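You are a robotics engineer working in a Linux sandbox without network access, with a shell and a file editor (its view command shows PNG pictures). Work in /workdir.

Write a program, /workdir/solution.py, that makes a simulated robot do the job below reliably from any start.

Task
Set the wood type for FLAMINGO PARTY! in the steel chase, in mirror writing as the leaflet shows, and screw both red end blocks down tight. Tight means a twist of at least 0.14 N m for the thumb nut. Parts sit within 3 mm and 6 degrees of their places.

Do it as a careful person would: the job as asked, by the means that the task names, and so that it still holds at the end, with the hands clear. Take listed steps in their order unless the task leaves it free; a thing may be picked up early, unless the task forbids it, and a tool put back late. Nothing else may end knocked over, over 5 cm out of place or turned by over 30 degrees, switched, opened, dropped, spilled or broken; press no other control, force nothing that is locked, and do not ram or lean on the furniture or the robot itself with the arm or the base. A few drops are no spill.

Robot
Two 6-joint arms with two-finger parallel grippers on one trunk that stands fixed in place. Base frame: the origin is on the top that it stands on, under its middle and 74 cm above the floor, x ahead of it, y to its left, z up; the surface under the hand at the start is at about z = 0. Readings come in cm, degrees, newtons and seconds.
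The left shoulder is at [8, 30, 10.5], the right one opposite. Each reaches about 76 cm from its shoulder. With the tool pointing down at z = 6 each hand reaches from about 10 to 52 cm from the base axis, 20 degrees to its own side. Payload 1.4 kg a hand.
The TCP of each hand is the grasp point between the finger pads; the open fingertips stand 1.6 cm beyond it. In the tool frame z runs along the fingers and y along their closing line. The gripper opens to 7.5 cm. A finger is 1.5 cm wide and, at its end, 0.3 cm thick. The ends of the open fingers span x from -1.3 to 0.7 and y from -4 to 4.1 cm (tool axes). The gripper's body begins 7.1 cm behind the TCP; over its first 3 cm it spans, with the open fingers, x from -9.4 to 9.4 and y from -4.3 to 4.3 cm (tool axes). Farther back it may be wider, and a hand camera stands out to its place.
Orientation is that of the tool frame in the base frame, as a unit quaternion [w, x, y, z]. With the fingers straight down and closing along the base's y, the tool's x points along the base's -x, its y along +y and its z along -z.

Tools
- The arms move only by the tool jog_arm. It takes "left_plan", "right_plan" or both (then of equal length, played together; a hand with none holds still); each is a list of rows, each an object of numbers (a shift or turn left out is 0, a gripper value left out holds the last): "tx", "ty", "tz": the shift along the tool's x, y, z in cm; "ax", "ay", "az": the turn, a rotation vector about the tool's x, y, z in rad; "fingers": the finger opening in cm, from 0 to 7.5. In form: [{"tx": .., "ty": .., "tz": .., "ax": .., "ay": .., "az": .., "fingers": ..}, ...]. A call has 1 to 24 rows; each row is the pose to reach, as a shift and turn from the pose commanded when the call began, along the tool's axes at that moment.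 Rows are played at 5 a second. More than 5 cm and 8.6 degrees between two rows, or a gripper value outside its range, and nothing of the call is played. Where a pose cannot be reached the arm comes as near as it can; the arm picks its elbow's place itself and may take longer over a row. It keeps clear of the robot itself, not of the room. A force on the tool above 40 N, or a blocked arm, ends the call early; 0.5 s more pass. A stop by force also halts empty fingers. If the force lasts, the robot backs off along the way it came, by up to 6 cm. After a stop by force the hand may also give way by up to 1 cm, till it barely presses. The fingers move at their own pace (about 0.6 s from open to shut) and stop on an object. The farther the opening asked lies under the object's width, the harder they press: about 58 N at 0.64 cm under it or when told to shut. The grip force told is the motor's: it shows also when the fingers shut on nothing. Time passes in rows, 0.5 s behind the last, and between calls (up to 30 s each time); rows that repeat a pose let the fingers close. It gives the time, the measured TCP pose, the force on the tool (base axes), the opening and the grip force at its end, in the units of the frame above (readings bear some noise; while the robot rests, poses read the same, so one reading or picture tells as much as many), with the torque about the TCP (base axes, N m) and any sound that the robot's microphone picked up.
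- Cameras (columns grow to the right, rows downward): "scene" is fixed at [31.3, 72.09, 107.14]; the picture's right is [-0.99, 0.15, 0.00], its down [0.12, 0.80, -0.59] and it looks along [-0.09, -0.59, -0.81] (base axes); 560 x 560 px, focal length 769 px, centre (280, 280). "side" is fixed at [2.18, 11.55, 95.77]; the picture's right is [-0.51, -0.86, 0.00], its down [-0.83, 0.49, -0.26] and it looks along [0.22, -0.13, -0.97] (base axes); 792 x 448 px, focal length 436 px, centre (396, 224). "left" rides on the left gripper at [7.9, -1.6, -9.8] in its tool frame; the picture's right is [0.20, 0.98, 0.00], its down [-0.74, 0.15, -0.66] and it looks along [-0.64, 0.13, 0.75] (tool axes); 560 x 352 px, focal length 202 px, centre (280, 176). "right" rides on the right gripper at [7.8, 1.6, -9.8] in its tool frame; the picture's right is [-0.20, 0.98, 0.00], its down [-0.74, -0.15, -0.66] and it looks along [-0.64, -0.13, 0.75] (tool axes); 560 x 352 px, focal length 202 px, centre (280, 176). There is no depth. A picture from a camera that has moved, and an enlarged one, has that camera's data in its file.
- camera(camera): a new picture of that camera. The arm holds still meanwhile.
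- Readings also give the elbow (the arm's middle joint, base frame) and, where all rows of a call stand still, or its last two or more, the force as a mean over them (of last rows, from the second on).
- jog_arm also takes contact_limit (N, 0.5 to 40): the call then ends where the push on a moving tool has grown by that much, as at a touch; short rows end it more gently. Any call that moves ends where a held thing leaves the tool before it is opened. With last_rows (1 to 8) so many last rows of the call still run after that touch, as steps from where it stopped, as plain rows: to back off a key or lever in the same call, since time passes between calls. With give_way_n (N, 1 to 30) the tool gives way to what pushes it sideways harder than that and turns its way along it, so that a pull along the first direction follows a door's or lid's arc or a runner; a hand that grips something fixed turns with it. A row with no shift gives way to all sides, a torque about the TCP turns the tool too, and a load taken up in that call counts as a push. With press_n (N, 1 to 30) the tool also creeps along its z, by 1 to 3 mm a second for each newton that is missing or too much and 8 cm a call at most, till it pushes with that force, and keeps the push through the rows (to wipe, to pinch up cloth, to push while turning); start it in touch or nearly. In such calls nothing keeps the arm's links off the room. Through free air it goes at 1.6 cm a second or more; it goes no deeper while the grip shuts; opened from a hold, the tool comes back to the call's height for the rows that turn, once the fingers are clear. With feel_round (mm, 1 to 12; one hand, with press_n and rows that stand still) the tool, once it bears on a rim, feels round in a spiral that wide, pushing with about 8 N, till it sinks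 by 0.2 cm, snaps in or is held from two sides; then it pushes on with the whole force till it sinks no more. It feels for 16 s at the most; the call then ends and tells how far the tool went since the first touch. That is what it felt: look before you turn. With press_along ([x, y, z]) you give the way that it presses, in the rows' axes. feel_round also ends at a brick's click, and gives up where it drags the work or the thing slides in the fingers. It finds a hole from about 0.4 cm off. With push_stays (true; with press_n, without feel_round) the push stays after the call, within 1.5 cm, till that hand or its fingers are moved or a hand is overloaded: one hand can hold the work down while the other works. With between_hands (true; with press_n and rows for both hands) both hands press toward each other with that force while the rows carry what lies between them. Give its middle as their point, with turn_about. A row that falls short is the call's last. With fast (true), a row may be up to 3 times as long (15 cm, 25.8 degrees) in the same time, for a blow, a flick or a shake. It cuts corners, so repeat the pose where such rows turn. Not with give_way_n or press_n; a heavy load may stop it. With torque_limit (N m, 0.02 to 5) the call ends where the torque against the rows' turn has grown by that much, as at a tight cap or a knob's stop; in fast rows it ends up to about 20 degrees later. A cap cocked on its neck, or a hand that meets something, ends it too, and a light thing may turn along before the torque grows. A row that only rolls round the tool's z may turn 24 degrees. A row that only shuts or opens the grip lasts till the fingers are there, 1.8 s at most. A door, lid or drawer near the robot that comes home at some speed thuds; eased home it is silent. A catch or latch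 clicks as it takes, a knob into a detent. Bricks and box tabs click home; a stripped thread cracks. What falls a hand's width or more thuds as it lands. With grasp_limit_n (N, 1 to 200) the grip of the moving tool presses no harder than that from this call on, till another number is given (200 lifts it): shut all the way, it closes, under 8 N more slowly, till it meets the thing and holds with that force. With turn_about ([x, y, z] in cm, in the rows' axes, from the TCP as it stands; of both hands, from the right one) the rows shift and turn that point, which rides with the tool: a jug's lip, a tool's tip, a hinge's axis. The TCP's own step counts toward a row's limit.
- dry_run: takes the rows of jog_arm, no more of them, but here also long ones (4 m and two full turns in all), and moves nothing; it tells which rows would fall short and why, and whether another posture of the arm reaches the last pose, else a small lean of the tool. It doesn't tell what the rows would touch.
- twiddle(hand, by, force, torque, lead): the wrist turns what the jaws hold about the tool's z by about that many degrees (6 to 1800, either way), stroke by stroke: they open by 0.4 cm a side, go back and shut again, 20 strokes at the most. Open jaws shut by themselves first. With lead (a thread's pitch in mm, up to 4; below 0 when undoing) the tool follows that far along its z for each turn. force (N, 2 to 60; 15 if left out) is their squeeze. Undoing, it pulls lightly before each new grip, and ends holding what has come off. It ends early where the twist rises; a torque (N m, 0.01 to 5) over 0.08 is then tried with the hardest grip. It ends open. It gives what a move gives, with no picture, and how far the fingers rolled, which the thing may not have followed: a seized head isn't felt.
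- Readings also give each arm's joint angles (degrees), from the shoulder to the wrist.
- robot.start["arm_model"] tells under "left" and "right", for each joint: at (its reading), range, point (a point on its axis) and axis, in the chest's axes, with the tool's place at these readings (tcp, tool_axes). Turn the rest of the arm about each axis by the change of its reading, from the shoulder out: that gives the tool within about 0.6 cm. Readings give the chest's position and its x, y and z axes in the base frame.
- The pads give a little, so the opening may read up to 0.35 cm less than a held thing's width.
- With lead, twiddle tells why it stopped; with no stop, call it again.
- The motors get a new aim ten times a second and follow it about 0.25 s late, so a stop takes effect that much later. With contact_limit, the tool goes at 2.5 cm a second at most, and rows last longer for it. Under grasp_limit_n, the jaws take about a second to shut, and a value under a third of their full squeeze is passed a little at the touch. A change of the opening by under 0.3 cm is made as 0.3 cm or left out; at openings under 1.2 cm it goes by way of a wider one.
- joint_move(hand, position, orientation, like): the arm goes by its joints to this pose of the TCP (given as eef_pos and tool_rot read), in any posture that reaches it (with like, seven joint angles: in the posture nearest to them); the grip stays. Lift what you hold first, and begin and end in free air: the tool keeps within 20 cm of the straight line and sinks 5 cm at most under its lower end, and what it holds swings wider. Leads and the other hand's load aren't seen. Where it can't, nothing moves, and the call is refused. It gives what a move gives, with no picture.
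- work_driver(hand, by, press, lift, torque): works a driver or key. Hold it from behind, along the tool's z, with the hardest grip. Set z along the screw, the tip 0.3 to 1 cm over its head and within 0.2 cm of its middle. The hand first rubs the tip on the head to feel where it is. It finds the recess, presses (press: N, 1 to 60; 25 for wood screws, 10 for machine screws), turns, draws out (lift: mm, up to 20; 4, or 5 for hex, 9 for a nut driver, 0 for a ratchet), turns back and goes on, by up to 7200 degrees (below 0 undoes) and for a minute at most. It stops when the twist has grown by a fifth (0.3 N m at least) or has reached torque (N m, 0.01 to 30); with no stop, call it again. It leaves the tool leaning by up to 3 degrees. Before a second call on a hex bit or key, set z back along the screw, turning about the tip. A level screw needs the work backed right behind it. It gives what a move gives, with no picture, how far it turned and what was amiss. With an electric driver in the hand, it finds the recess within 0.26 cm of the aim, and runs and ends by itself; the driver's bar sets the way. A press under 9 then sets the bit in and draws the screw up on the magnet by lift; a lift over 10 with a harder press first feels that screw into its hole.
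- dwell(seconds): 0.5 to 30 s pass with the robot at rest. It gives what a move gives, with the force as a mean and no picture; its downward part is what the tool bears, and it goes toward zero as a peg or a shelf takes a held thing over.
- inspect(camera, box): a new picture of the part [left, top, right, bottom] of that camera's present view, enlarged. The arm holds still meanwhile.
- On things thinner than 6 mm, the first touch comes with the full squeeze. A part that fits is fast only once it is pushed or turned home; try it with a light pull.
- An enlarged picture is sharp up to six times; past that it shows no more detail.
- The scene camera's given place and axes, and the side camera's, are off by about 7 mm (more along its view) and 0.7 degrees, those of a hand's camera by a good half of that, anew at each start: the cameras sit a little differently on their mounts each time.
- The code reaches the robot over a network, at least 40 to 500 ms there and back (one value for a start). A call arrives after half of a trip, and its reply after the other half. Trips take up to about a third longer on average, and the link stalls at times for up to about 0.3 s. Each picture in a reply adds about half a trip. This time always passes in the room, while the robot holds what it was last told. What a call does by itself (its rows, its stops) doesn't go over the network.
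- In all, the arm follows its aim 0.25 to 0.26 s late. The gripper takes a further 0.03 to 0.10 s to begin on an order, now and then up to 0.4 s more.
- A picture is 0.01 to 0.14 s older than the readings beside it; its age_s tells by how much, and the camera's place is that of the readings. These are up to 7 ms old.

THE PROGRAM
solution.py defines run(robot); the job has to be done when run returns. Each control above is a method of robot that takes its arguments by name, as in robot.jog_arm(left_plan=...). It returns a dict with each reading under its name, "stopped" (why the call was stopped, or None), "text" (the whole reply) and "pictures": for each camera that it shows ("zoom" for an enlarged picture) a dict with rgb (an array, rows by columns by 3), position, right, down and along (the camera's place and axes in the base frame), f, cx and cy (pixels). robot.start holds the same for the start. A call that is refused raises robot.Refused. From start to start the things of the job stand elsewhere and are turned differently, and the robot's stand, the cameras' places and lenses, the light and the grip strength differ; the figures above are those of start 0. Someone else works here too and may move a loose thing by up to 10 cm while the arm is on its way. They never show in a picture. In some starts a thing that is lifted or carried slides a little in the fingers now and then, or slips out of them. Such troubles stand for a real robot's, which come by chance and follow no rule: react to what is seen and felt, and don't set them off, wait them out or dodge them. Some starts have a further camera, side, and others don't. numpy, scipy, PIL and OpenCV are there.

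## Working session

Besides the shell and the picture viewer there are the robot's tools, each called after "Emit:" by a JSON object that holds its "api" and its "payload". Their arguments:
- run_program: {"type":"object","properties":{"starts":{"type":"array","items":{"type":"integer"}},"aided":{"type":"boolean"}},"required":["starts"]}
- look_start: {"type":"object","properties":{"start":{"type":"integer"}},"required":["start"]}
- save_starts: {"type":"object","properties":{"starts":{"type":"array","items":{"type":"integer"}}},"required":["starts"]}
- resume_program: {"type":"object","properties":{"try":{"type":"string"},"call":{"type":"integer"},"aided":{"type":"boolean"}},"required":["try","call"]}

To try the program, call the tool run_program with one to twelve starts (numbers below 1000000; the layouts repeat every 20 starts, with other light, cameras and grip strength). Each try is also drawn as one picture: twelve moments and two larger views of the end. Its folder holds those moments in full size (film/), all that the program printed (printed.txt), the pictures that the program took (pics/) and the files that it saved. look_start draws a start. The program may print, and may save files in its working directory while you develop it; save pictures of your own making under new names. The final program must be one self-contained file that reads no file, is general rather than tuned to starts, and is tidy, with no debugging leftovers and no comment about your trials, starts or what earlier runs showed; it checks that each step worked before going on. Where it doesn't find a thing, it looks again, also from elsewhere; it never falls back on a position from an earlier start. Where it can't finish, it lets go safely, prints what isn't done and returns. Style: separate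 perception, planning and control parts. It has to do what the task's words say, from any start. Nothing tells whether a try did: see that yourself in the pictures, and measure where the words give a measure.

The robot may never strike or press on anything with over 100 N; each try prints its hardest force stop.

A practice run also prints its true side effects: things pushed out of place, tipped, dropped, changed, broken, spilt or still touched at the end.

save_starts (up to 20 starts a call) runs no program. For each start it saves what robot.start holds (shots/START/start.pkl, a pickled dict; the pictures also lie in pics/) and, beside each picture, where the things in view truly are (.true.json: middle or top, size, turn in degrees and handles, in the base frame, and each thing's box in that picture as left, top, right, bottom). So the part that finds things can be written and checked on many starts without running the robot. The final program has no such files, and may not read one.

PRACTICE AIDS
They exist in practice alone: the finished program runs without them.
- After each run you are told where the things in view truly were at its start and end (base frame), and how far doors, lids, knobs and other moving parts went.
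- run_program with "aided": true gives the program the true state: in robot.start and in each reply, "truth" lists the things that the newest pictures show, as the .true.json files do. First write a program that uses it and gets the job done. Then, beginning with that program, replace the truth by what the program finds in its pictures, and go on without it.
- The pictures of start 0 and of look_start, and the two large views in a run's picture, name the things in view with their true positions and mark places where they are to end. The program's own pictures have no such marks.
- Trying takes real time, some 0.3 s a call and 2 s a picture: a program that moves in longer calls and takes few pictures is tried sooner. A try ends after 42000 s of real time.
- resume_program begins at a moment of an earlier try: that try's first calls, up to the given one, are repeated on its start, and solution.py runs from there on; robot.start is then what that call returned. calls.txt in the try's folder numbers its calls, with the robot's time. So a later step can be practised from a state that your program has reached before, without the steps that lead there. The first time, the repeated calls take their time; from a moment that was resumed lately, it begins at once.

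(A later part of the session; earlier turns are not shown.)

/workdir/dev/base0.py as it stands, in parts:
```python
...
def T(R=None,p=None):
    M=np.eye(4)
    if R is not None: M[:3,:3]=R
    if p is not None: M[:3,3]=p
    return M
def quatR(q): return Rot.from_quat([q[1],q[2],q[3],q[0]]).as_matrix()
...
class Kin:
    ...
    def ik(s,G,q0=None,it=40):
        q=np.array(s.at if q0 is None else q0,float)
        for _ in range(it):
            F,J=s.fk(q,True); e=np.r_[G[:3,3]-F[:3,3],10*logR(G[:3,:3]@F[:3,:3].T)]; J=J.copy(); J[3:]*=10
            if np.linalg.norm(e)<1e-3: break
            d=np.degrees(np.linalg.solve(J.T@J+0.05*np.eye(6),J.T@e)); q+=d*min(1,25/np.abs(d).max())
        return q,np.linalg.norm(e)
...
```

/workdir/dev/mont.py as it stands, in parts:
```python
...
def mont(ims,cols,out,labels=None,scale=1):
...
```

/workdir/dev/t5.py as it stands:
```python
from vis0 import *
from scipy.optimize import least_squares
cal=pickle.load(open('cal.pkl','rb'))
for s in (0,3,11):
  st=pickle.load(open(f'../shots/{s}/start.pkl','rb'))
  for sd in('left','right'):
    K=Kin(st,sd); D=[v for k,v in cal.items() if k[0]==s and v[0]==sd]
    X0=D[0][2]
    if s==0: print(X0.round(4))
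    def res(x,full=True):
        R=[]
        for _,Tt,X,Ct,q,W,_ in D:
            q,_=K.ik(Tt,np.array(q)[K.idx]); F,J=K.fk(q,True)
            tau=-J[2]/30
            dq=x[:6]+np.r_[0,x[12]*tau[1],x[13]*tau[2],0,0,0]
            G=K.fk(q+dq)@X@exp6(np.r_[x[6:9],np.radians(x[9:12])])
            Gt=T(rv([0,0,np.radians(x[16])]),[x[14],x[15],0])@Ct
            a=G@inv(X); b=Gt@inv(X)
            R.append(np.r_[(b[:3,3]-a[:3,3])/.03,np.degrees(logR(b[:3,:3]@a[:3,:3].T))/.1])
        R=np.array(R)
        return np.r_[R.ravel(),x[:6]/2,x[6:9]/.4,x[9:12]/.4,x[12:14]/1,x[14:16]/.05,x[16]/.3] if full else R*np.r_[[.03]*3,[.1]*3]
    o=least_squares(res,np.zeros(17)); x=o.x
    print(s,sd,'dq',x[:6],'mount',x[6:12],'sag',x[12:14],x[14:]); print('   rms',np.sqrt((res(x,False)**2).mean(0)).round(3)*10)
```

View /workdir/start0/pics/000_scene.png

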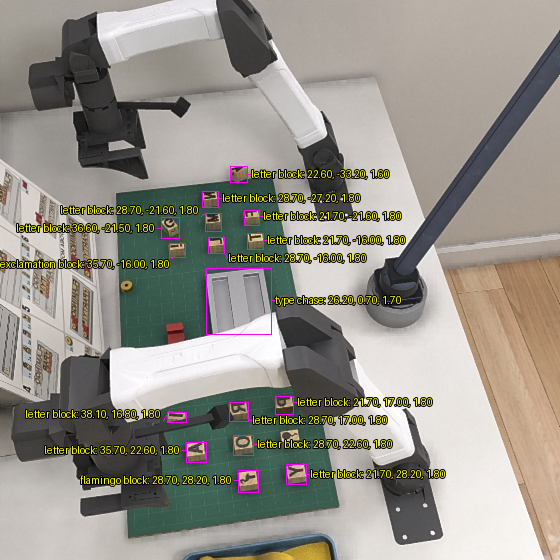

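```bash
cd /workdir/dev; cat mont.py; python -c "
from vis0 import *
from mont import mont
V=pickle.load(open('views.pkl','rb'))
print([(v[0],v[1],round(v[2]['f'])) for v in V])
"; ls ../pics; cat ../shots/0/*.true.json ../shots/0/pics/*scene*.true.json 2>/dev/null | head -60; ls ../shots/0 ../shots/0/pics; python - <<'E'
import pickle
s=pickle.load(open('/workdir/shots/0/start.pkl','rb'))
print(s['arm_model']['left'])
print(s.keys())
E
```

```text
import pickle,sys,cv2,numpy as np
from PIL import Image
def mont(ims,cols,out,labels=None,scale=1):
    h=max(i.shape[0] for i in ims);w=max(i.shape[1] for i in ims); rows=-(-len(ims)//cols)
    M=np.zeros((h*rows,w*cols,3),np.uint8)
    for k,i in enumerate(ims):
        i=np.ascontiguousarray(i).copy()
        if labels: cv2.putText(i,str(labels[k]),(4,18),0,.6,(255,0,255),2)
        M[h*(k//cols):h*(k//cols)+i.shape[0],w*(k%cols):w*(k%cols)+i.shape[1]]=i
    if scale!=1: M=cv2.resize(M,None,fx=scale,fy=scale,interpolation=cv2.INTER_AREA)
    Image.fromarray(M).save(out)
[(18, 'full', 202), (19, 'F', 787), (20, 'L', 1048), (21, 'M', 1096), (22, 'N', 1150), (23, 'G', 1188), (24, '!', 1188), (26, 'full', 202), (27, 'F', 1060), (28, 'T', 1003), (30, 'full', 202), (31, 'chaseR', 522), (32, 'c1', 1188), (33, 'c2', 1031), (35, 'full', 202), (36, 'chaseR', 433), (37, 'c1', 929), (38, 'c2', 879), (39, 'chaseL', 900), (41, 'full', 202), (42, 'chaseL', 537), (43, 's1', 1188), (44, 's2', 1188), (48, 'full', 202), (49, 'R', 1060), (50, 'O', 1114), (51, 'fl', 1168), (52, 'A', 1181), (53, 'I', 1188), (55, 'full', 202), (56, 'P', 995), (57, 'ba', 1033), (58, 'Y', 1090), (60, 'full', 202), (61, 'end', 891), (62, 'end2', 829), (63, 'nut', 1188), (65, 'full', 202), (66, 'end', 838), (67, 'end2', 1131), (68, 'nut', 1188), (70, 'full', 202), (71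, 'chaseL', 542), (72, 's1', 1168), (73, 's2', 1114), (75, 'full', 202), (76, 'chaseR', 552), (77, 'c1', 1181), (78, 'c2', 1188), (80, 'full', 202), (81, 'chaseL', 537), (82, 's1', 1188), (83, 's2', 1064)]
m1.png
m2.png
m3.png
{"time_s": 0.0, "things": [{"name": "type chase", "centre": [26.2, 0.7, 1.7], "size": [20.8, 10.0, 2.2], "yaw": -90.0, "tilt": 0, "foot_top_z": [0.6, 2.9], "box": [206, 268, 271, 334]}, {"name": "letter block", "centre": [21.7, -21.6, 1.8], "size": [1.6, 2.6, 2.3], "yaw": -90.0, "tilt": 0, "foot_top_z": [0.6, 2.9], "box": [244, 210, 259, 225]}, {"name": "letter block", "centre": [28.7, -16.0, 1.8], "size": [1.6, 2.6, 2.3], "yaw": -90.0, "tilt": 0, "foot_top_z": [0.6, 2.9], "box": [208, 237, 224, 253]}, {"name": "letter block", "centre": [35.7, 22.6, 1.8], "size": [2.0, 2.6, 2.3], "yaw": -90.0, "tilt": 0, "foot_top_z": [0.6, 2.9], "box": [186, 442, 206, 462]}, {"name": "letter block", "centre": [28.7, -21.6, 1.8], "size": [2.1, 2.6, 2.3], "yaw": -90.0, "tilt": 0, "foot_top_z": [0.6, 2.9], "box": [205, 213, 221, 231]}, {"name": "letter block", "centre": [38.1, 16.8, 1.8], "size": [1.2, 2.6, 2.3], "yaw": 78.0, "tilt": 0, "foot_top_z": [0.6, 2.9], "box": [167, 412, 186, 422]}, {"name": "letter block", "centre": [28.7, -27.2, 1.8], "size": [1.8, 2.6, 2.3], "yaw": -90.0, "tilt": 0, "foot_top_z": [0.6, 2.9], "box": [202, 191, 218, 207]}, {"name": "letter block", "centre": [36.6, -21.5, 1.8], "size": [2.0, 2.6, 2.3], "yaw": 28.0, "tilt": 0, "foot_top_z": [0.6, 2.9], "box": [161, 217, 179, 238]}, {"name": "letter block", "centre": [28.7, 22.6, 1.8], "size": [2.0, 2.6, 2.3], "yaw": -90.0, "tilt": 0, "foot_top_z": [0.6, 2.9], "box": [233, 435, 253, 455]}, {"name": "flamingo block", "centre": [28.7, 28.2, 1.8], "size": [2.0, 2.6, 2.3], "yaw": -90.0, "tilt": 0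, "foot_top_z": [0.6, 2.9], "box": [238, 470, 258, 492]}, {"name": "letter block", "centre": [21.7, 17.0, 1.8], "size": [1.7, 2.6, 2.3], "yaw": -90.0, "tilt": 0, "foot_top_z": [0.6, 2.9], "box": [275, 396, 293, 414]}, {"name": "letter block", "centre": [22.6, -33.2, 1.6], "size": [2.0, 2.6, 2.3], "yaw": 127.0, "tilt": 20, "foot_top_z": [0.0, 3.2], "box": [230, 166, 247, 182]}, {"name": "letter block", "centre": [28.7, 17.0, 1.8], "size": [1.9, 2.6, 2.3], "yaw": -90.0, "tilt": 0, "foot_top_z": [0.6, 2.9], "box": [229, 402, 248, 421]}, {"name": "letter block", "centre": [21.7, -16.0, 1.8], "size": [1.8, 2.6, 2.3], "yaw": -90.0, "tilt": 0, "foot_top_z": [0.6, 2.9], "box": [247, 233, 263, 249]}, {"name": "letter block", "centre": [21.7, 28.2, 1.8], "size": [1.9, 2.6, 2.3], "yaw": -90.0, "tilt": 0, "foot_top_z": [0.6, 2.9], "box": [286, 464, 306, 484]}, {"name": "exclamation block", "centre": [35.7, -16.0, 1.8], "size": [1.2, 2.6, 2.3], "yaw": -90.0, "tilt": 0, "foot_top_z": [0.6, 2.9], "box": [169, 243, 185, 257]}]}../shots/0:
pics
start.pkl

../shots/0/pics:
000_left.json
000_left.png
000_left.true.json
000_right.json
000_right.png
000_right.true.json
000_scene.json
000_scene.png
000_scene.true.json
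000_side.json
000_side.png
000_side.true.json
{'at': [0.51, 25.18, 0.0, 76.24, 79.48, 89.65, 0.5], 'range': [[-148.0, 173.0], [-88.0, 118.0], [0.0, 0.0], [2.0, 175.0], [-88.0, 88.0], [2.0, 178.0], [-118.0, 118.0]], 'point': [[6.0, 30.0, -4.09], [8.0, 29.98, 0.0], [8.0, 29.98, 0.0], [19.23, 29.88, 23.89], [44.43, 29.66, 24.93], [48.27, 29.63, 17.46], [44.26, 29.64, 14.0]], 'axis': [[0.0, 0.0, -1.0], [0.0088, 1.0, 0.0], [0.0, 0.0, 0.0], [0.0088, 1.0, 0.0], [0.0088, 1.0, 0.0], [0.9998, -0.0088, -0.0157], [0.0158, 0.006, 0.9999]], 'slides': [False, False, False, False, False, False, False], 'tcp': [39.66, 29.56, 0.97], 'tool_axes': [[-0.9999, 0.0001, 0.0158], [0.0001, 1.0, -0.006], [-0.0158, -0.006, -0.9999]]}
dict_keys(['stopped', 'text', 't', 'left_eef_pos', 'left_tool_rot', 'left_wrist_force', 'left_torque', 'left_width', 'left_finger_force', 'left_joint angles', 'left_elbow', 'right_eef_pos', 'right_tool_rot', 'right_wrist_force', 'right_torque', 'right_width', 'right_finger_force', 'right_joint angles', 'right_elbow', 'chest position', 'chest axes', 'pictures', 'arm_model'])
```

```bash
cd /workdir/dev; python -c "
from vis0 import *
from mont import mont
V=pickle.load(open('views.pkl','rb'))
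d={v[0]:v for v in V}
mont([d[i][2]['rgb'] for i in (18,19,21,48,51,53,31,32,42,43,61,63)],3,'../pics/m1.png',scale=.9)
"
```

```text
(no output)
```

View /workdir/pics/m1.png

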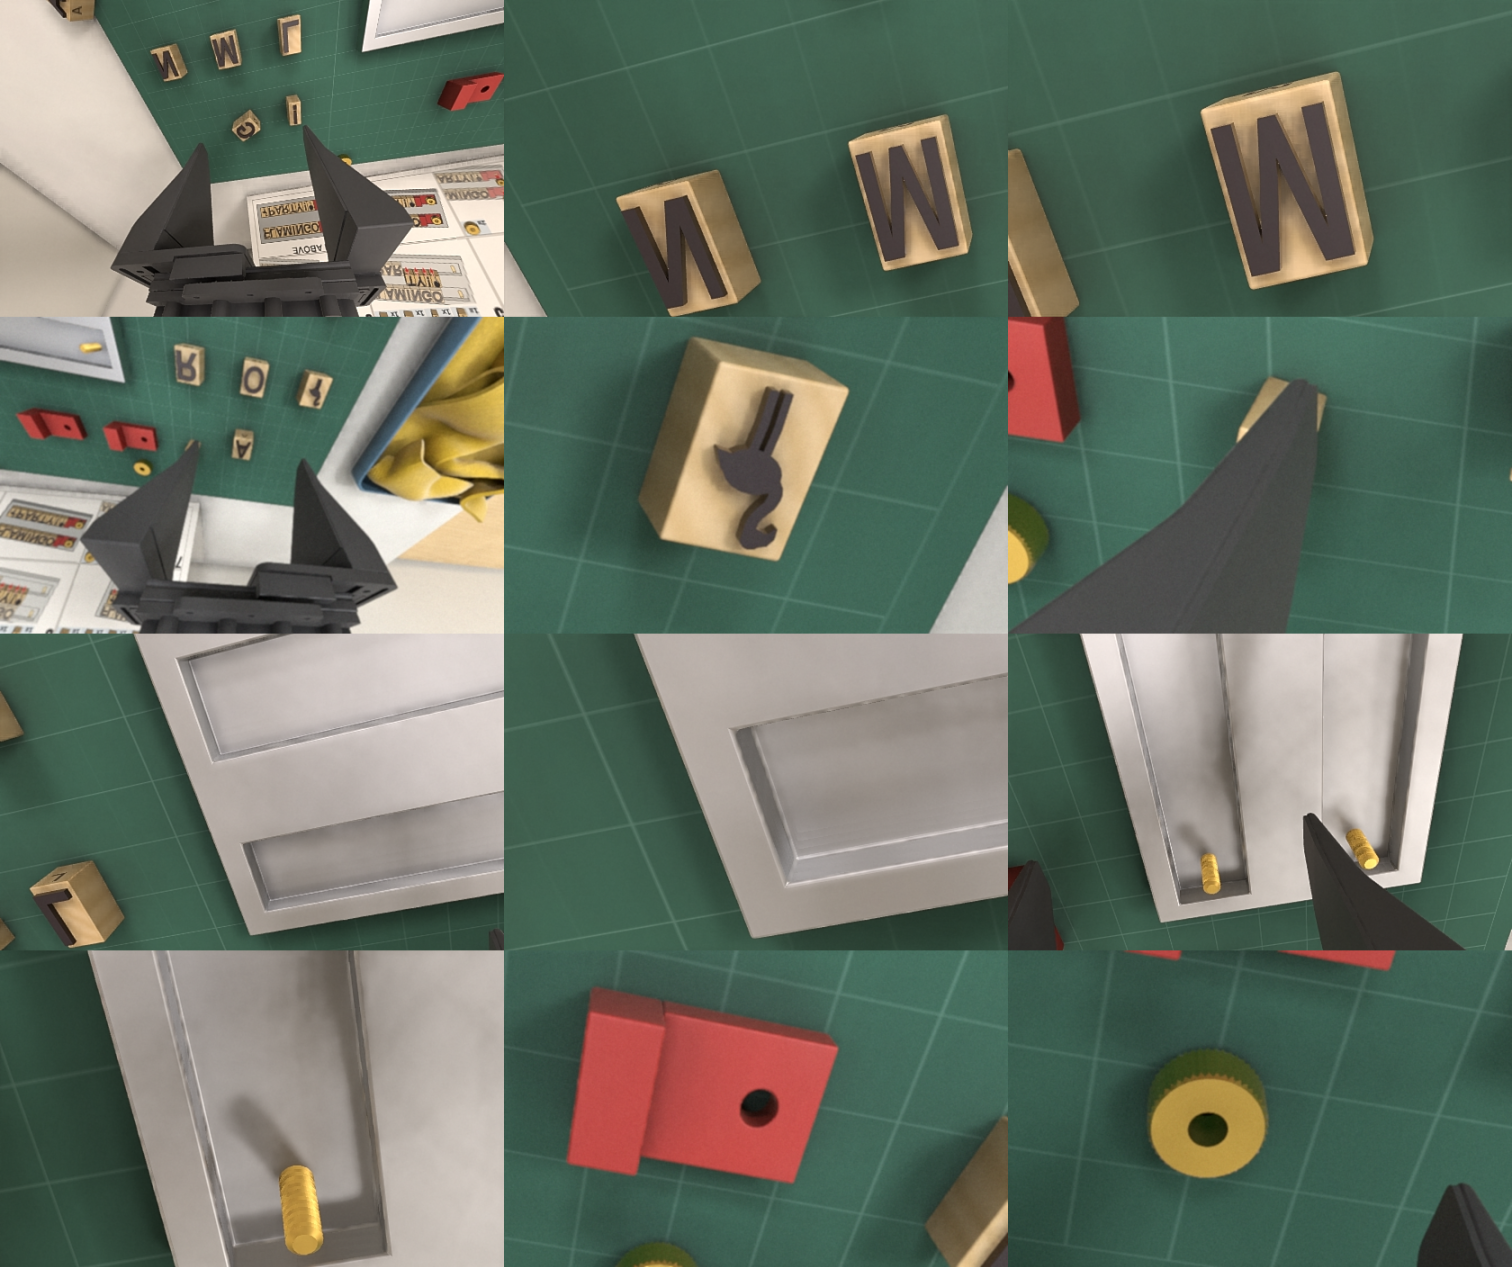

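```bash
cd /workdir/dev; df -h /workdir | tail -1; du -sh ../runs/*; ls ../runs/005_start0/pics | head -5; cat ../runs/005_start0/pics/$(ls ../runs/005_start0/pics | grep json | head -1); echo; cat > t11.py <<'E'
from vis0 import *
for run,s in (('004_start0',0),('004_start3',3),('004_start11',11),('005_start0',0)):
    L=pickle.load(open(f'../runs/{run}/log.pkl','rb')); st=pickle.load(open(f'../shots/{s}/start.pkl','rb'))
    for sd in('left','right'):
        K=Kin(st,sd); prev=None; D=[]
        for e in L:
            if e['kind']!='move' or e['side']!=sd: continue
            r=e['r']; q0=np.array(r[sd+'_joint angles'])[K.idx]
            q,_=K.ik(T(quatR(r[sd+'_tool_rot']),r[sd+'_eef_pos']),q0); qc,_=K.ik(e['cmd'],q0)
            if prev is not None and not any('reach' in k for k in r): D.append(np.r_[qc-q,qc-prev])
            prev=qc
        D=np.array(D)
        if len(D)<3: continue
        print(run,sd)
        for j in range(6):
            print('  j',j,'+',D[D[:,6+j]>1.5,j].round(2)[:9],'-',D[D[:,6+j]<-1.5,j].round(2)[:9])
E
python t11.py; python t5.py
```

```text
/dev/vda        252G  1.7G   80G   3% /
11M	../runs/002_start0
21M	../runs/003_start0
28M	../runs/004_start0
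28M	../runs/004_start11
29M	../runs/004_start3
64M	../runs/005_start0
000_left.json
000_left.png
000_right.json
000_right.png
000_scene.json
{"position": [31.91, 28.06, 21.4], "right": [-0.2016, 0.9795, -0.0017], "down": [0.7494, 0.1553, 0.6437], "along": [0.6307, 0.1285, -0.7653], "f": 202.5, "cx": 280.0, "cy": 176.0, "age_s": 0.084}
004_start0 left
  j 0 + [ 0.71  0.09  0.22 -0.19  0.14] - [-0.46  0.05  0.1 ]
  j 1 + [ 0.05 -0.31  0.64  0.84 -0.04] - [-0.49 -0.42 -1.29]
  j 2 + [1.2  0.39 0.32 0.71] - [ 0.43 -0.79 -1.31  0.24]
  j 3 + [0.51 0.62 0.27] - [-0.13  0.14  0.59]
  j 4 + [] - []
  j 5 + [-0.01 -0.19  0.14  0.08] - [ 0.22 -0.39 -0.21 -0.27]
004_start0 right
  j 0 + [-0.04  0.18 -0.01  0.21  0.14] - [-0.31 -0.2   0.22]
  j 1 + [ 0.42 -0.65  0.01  0.9   2.24] - [-0.41 -0.66 -0.19]
  j 2 + [-0.17  0.23  0.34 -0.11] - [ 0.49 -0.08 -0.93 -2.97]
  j 3 + [0.42 0.17 1.21] - [-0.27  0.11 -0.08]
  j 4 + [] - []
  j 5 + [ 0.04  0.05  0.14 -0.18] - [-0.73 -0.47 -0.56 -0.65]
004_start3 left
  j 0 + [ 0.3   0.52  0.31 -0.02  0.56] - [ 0.06  0.05 -0.58]
  j 1 + [ 0.61 -0.32  0.61  0.77  1.42] - [-0.53 -0.59 -0.02]
  j 2 + [-0.16  0.59  0.57  0.25] - [ 0.35 -0.65 -0.61 -1.77]
  j 3 + [0.18 0.5  0.71] - [-0.45  0.02 -0.4   0.12]
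  j 4 + [] - []
  j 5 + [0.74 0.14 0.64 0.44] - [-0.29  0.11 -0.65 -0.18]
004_start3 right
  j 0 + [0.14 0.29 0.33 0.18 0.11] - [-0.4  -0.2  -0.31]
  j 1 + [ 0.1  -0.63  0.56  1.07  0.55] - [-0.73 -0.51 -0.67]
  j 2 + [0.6  0.36 0.54 0.57] - [ 0.52 -0.29 -1.16 -0.26]
  j 3 + [ 0.17 -0.16  0.16] - [-0.08  0.06 -0.03  0.21]
  j 4 + [] - []
  j 5 + [0.17 0.09 0.11 0.19] - [-0.67 -0.36 -0.52 -0.32]
004_start11 left
  j 0 + [0.32 0.44 0.22 0.03 0.25] - [-0.39 -0.09 -0.32]
  j 1 + [ 0.33 -0.66  0.34  0.4   0.76] - [-0.38 -0.81 -0.54]
  j 2 + [ 0.63  0.29  0.3  -0.31] - [ 0.5  -0.75 -0.22 -0.91]
  j 3 + [0.82 0.52 0.67 0.05] - [-0.3   0.22 -0.52]
  j 4 + [] - []
  j 5 + [0.07 0.11 0.41 0.19] - [-0.27  0.04 -0.74 -0.26]
004_start11 right
  j 0 + [ 0.13 -0.24  0.01] - [-0.15  0.11 -0.11]
  j 1 + [ 0.29 -0.26  0.31  0.8 ] - [-0.1   0.03 -0.37]
  j 2 + [ 0.22 -0.18 -0.04  0.13] - [ 0.32 -0.34 -0.64]
  j 3 + [0.57 0.14 0.02] - [ 0.19  0.2  -0.27]
  j 4 + [] - []
  j 5 + [0.41 0.24] - [-0.2  -0.48 -0.05 -0.39]
005_start0 left
  j 0 + [-0.07 -0.    0.    0.13  0.41  0.13  0.2 ] - [-0.17 -0.31]
  j 1 + [0.65 0.43 0.76 0.75] - [-0.54 -1.16 -0.6  -0.85]
  j 2 + [ 0.8   1.01  0.53  0.66 -0.03] - [-0.61 -0.13 -0.41]
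  j 3 + [ 0.55 -0.13 -0.  ] - [-0.44 -0.6  -0.77 -0.71 -0.29]
  j 4 + [] - []
  j 5 + [-0.07 -0.11 -0.11  0.41  0.13  0.41] - [-0.36 -0.43 -0.13]
005_start0 right
  j 0 + [0.31 0.1  0.24 0.41 0.32 0.05] - [-0.03 -0.   -0.53]
  j 1 + [0.79 0.13] - [-0.88 -0.68 -1.09  0.52 -0.36]
  j 2 + [ 0.41  0.41  0.68  0.87 -0.49 -0.62  0.56] - [-1.09  0.53]
  j 3 + [ 0.68 -0.08] - [-0.23 -0.38 -0.63 -0.26 -0.26 -0.6 ]
  j 4 + [] - [-0.49]
  j 5 + [0.54 0.22 0.35 0.49 0.24] - [ 0.09 -0.12 -0.92 -0.38]
[[ 0.2  -0.74 -0.64  7.89]
 [ 0.98  0.15  0.13 -1.57]
 [ 0.   -0.66  0.76 -9.82]
 [ 0.    0.    0.    1.  ]]
0 left dq [-1.37 -0.75  0.52  0.92 -0.57 -1.92] mount [-0.05 -0.01  0.35  0.26  0.03  0.17] sag [ 0.69 -0.28] [-0.06 -0.11  0.75]
   rms [0.61 0.54 0.53 1.95 2.12 1.22]
[[-0.2  -0.74 -0.64  7.83]
 [ 0.98 -0.15 -0.13  1.5 ]
 [-0.   -0.65  0.76 -9.79]
 [ 0.    0.    0.    1.  ]]
0 right dq [-2.18 -1.25  0.18  2.1  -0.62 -0.97] mount [ 0.17 -0.5   0.24 -0.01 -0.14 -0.33] sag [ 1.1  -0.01] [-0.05 -0.2  -1.59]
   rms [0.56 0.69 0.83 1.96 2.64 1.31]
3 left dq [-0.22 -0.38 -0.06 -0.56 -1.14 -0.38] mount [-0.33 -0.05  0.01 -0.06 -0.2  -0.03] sag [0.4  0.28] [-0.01 -0.14 -0.44]
   rms [0.29 0.21 0.25 1.06 0.83 1.24]
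3 right dq [-3.02 -0.27 -0.83  3.33 -1.79 -1.1 ] mount [ 0.08 -0.41  0.47 -0.18 -0.06 -0.14] sag [0.55 0.38] [-0.09 -0.1  -1.96]
   rms [0.33 0.53 0.63 0.89 1.06 1.27]
11 left dq [-1.09 -0.64  1.27  0.02 -0.66 -0.42] mount [-0.53  0.28  0.51  0.54  0.08  0.18] sag [ 0.69 -0.81] [-0.06 -0.16  0.42]
   rms [0.55 0.32 0.75 2.39 2.   1.33]
11 right dq [-0.12 -1.25  0.4  -0.65 -1.57 -2.64] mount [ 0.35 -0.49 -0.24  0.56  0.11 -0.15] sag [ 1.28 -0.25] [ 0.1  -0.34  0.65]
   rms [0.74 0.53 1.09 1.92 3.   1.44]
```

```bash
cd /workdir/dev; cat > t12.py <<'E'
from vis0 import *
from mont import mont
G=pickle.load(open('glyphs.pkl','rb'))
ims=[]
for k,cs in G.items():
    im=np.full((330,260,3),255,np.uint8); out=[]
    for c in cs:
        c=np.array(c,float); a=cv2.approxPolyDP((c*100).astype(np.float32).reshape(-1,1,2),1.8,True)[:,0]
        out.append(' '.join(f'{int(round(x))},{int(round(y))}' for x,y in a))
        u=np.c_[130-a[:,1]*1.3,165-a[:,0]*1.3]; cv2.polylines(im,[u.astype(np.int32)],True,(0,0,0),1,cv2.LINE_AA)
        for q in u: cv2.circle(im,tuple(int(v) for v in q),2,(255,0,0),-1)
    print(k,' | '.join(out)); ims.append(im)
mont(ims,5,'../pics/m1.png',list(G))
E
python t12.py
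```

```text
F 104,61 76,63 72,60 73,-24 69,-30 8,-29 5,-24 4,58 -26,59 -28,-27 -33,-30 -103,-30 -104,-61 103,-62
L 104,-63 104,-41 101,-30 -69,-29 -72,61 -104,61 -103,-64
M 104,84 -103,87 -104,59 -99,57 45,56 52,53 -103,12 -103,-10 -99,-14 -23,-33 0,-42 48,-53 48,-56 -102,-56 -104,-84 101,-86 104,-71 102,-41 -22,-6 -44,-2 -46,1 -27,4 102,40
N 104,73 -103,75 -104,35 -101,31 9,-19 48,-41 -103,-41 -104,-73 103,-73 104,-33 101,-30 -37,34 -48,42 99,44 104,46
G 104,25 101,38 92,54 70,72 56,76 45,46 62,34 73,14 74,-5 70,-20 51,-40 32,-46 -21,-47 -39,-42 -51,-36 -67,-19 -72,-4 -71,25 -63,43 -54,51 -28,51 -25,47 -23,12 4,11 6,18 6,79 3,82 -64,83 -79,70 -88,58 -97,38 -102,9 -101,-16 -91,-41 -68,-64 -44,-74 -11,-79 -8,-82 19,-83 26,-78 53,-74 77,-60 88,-49 99,-30 104,-15
! -66,14 -104,14 -104,-14 -66,-15 | 103,14 -39,12 -41,-11 99,-16 103,-14
T 104,70 95,73 71,70 72,30 69,18 -102,17 -104,14 -103,-17 69,-18 71,-21 71,-71 76,-74 104,-71
R 92,50 79,62 63,69 26,69 0,58 -11,46 -15,35 -20,34 -104,75 -104,40 -34,4 -25,-3 -24,-34 -27,-45 -103,-46 -104,-78 102,-78 104,-68 104,13 101,33 | 64,29 72,11 69,-43 67,-45 11,-44 8,-6 9,11 14,24 23,31 40,36 49,35
O 104,9 94,43 74,64 40,79 -9,84 -34,80 -59,71 -88,49 -95,38 -103,15 -103,-15 -97,-35 -88,-50 -65,-69 -54,-75 -29,-82 19,-84 57,-74 74,-64 89,-50 102,-24 | 74,5 73,-11 69,-23 59,-35 43,-46 21,-51 -17,-51 -44,-43 -63,-29 -71,-9 -71,13 -59,32 -42,44 -12,51 17,51 48,42 66,28
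fl 109,41 101,60 90,67 77,65 86,54 82,36 79,34 66,35 44,50 23,52 8,42 -9,35 -28,12 -65,14 -109,10 -110,4 -108,1 -31,1 -30,-6 -107,-8 -109,-11 -109,-22 -31,-22 -18,-46 -19,-67 4,-53 16,-42 24,-29 30,-11 32,8 27,28 29,33 40,31 52,22 67,16 101,17 109,26
A 103,16 93,23 -95,79 -104,79 -104,51 -53,34 -50,19 -52,-31 -68,-41 -101,-50 -105,-56 -104,-79 -91,-79 97,-22 102,-19 | 61,1 57,-5 -7,-24 -18,-22 -15,24 32,15
P 96,43 79,61 55,70 26,71 -3,63 -16,52 -29,29 -32,-34 -44,-36 -104,-36 -104,-69 103,-69 104,16 | 66,26 71,12 69,-35 6,-36 4,-33 3,11 11,26 25,35 53,34
ba 114,-9 113,11 102,32 81,47 58,53 30,50 15,44 -1,31 -13,9 -35,16 -45,16 -55,13 -73,-3 -81,-6 -94,-3 -106,7 -112,6 -106,-3 -86,-14 -73,-11 -47,9 -36,9 -14,-1 -6,-24 6,-38 16,-45 40,-53 65,-52 86,-44 104,-29
Y 104,74 100,75 -16,17 -100,17 -104,10 -103,-16 -17,-17 103,-75 101,-41 29,-5 24,2 101,41 104,48
```

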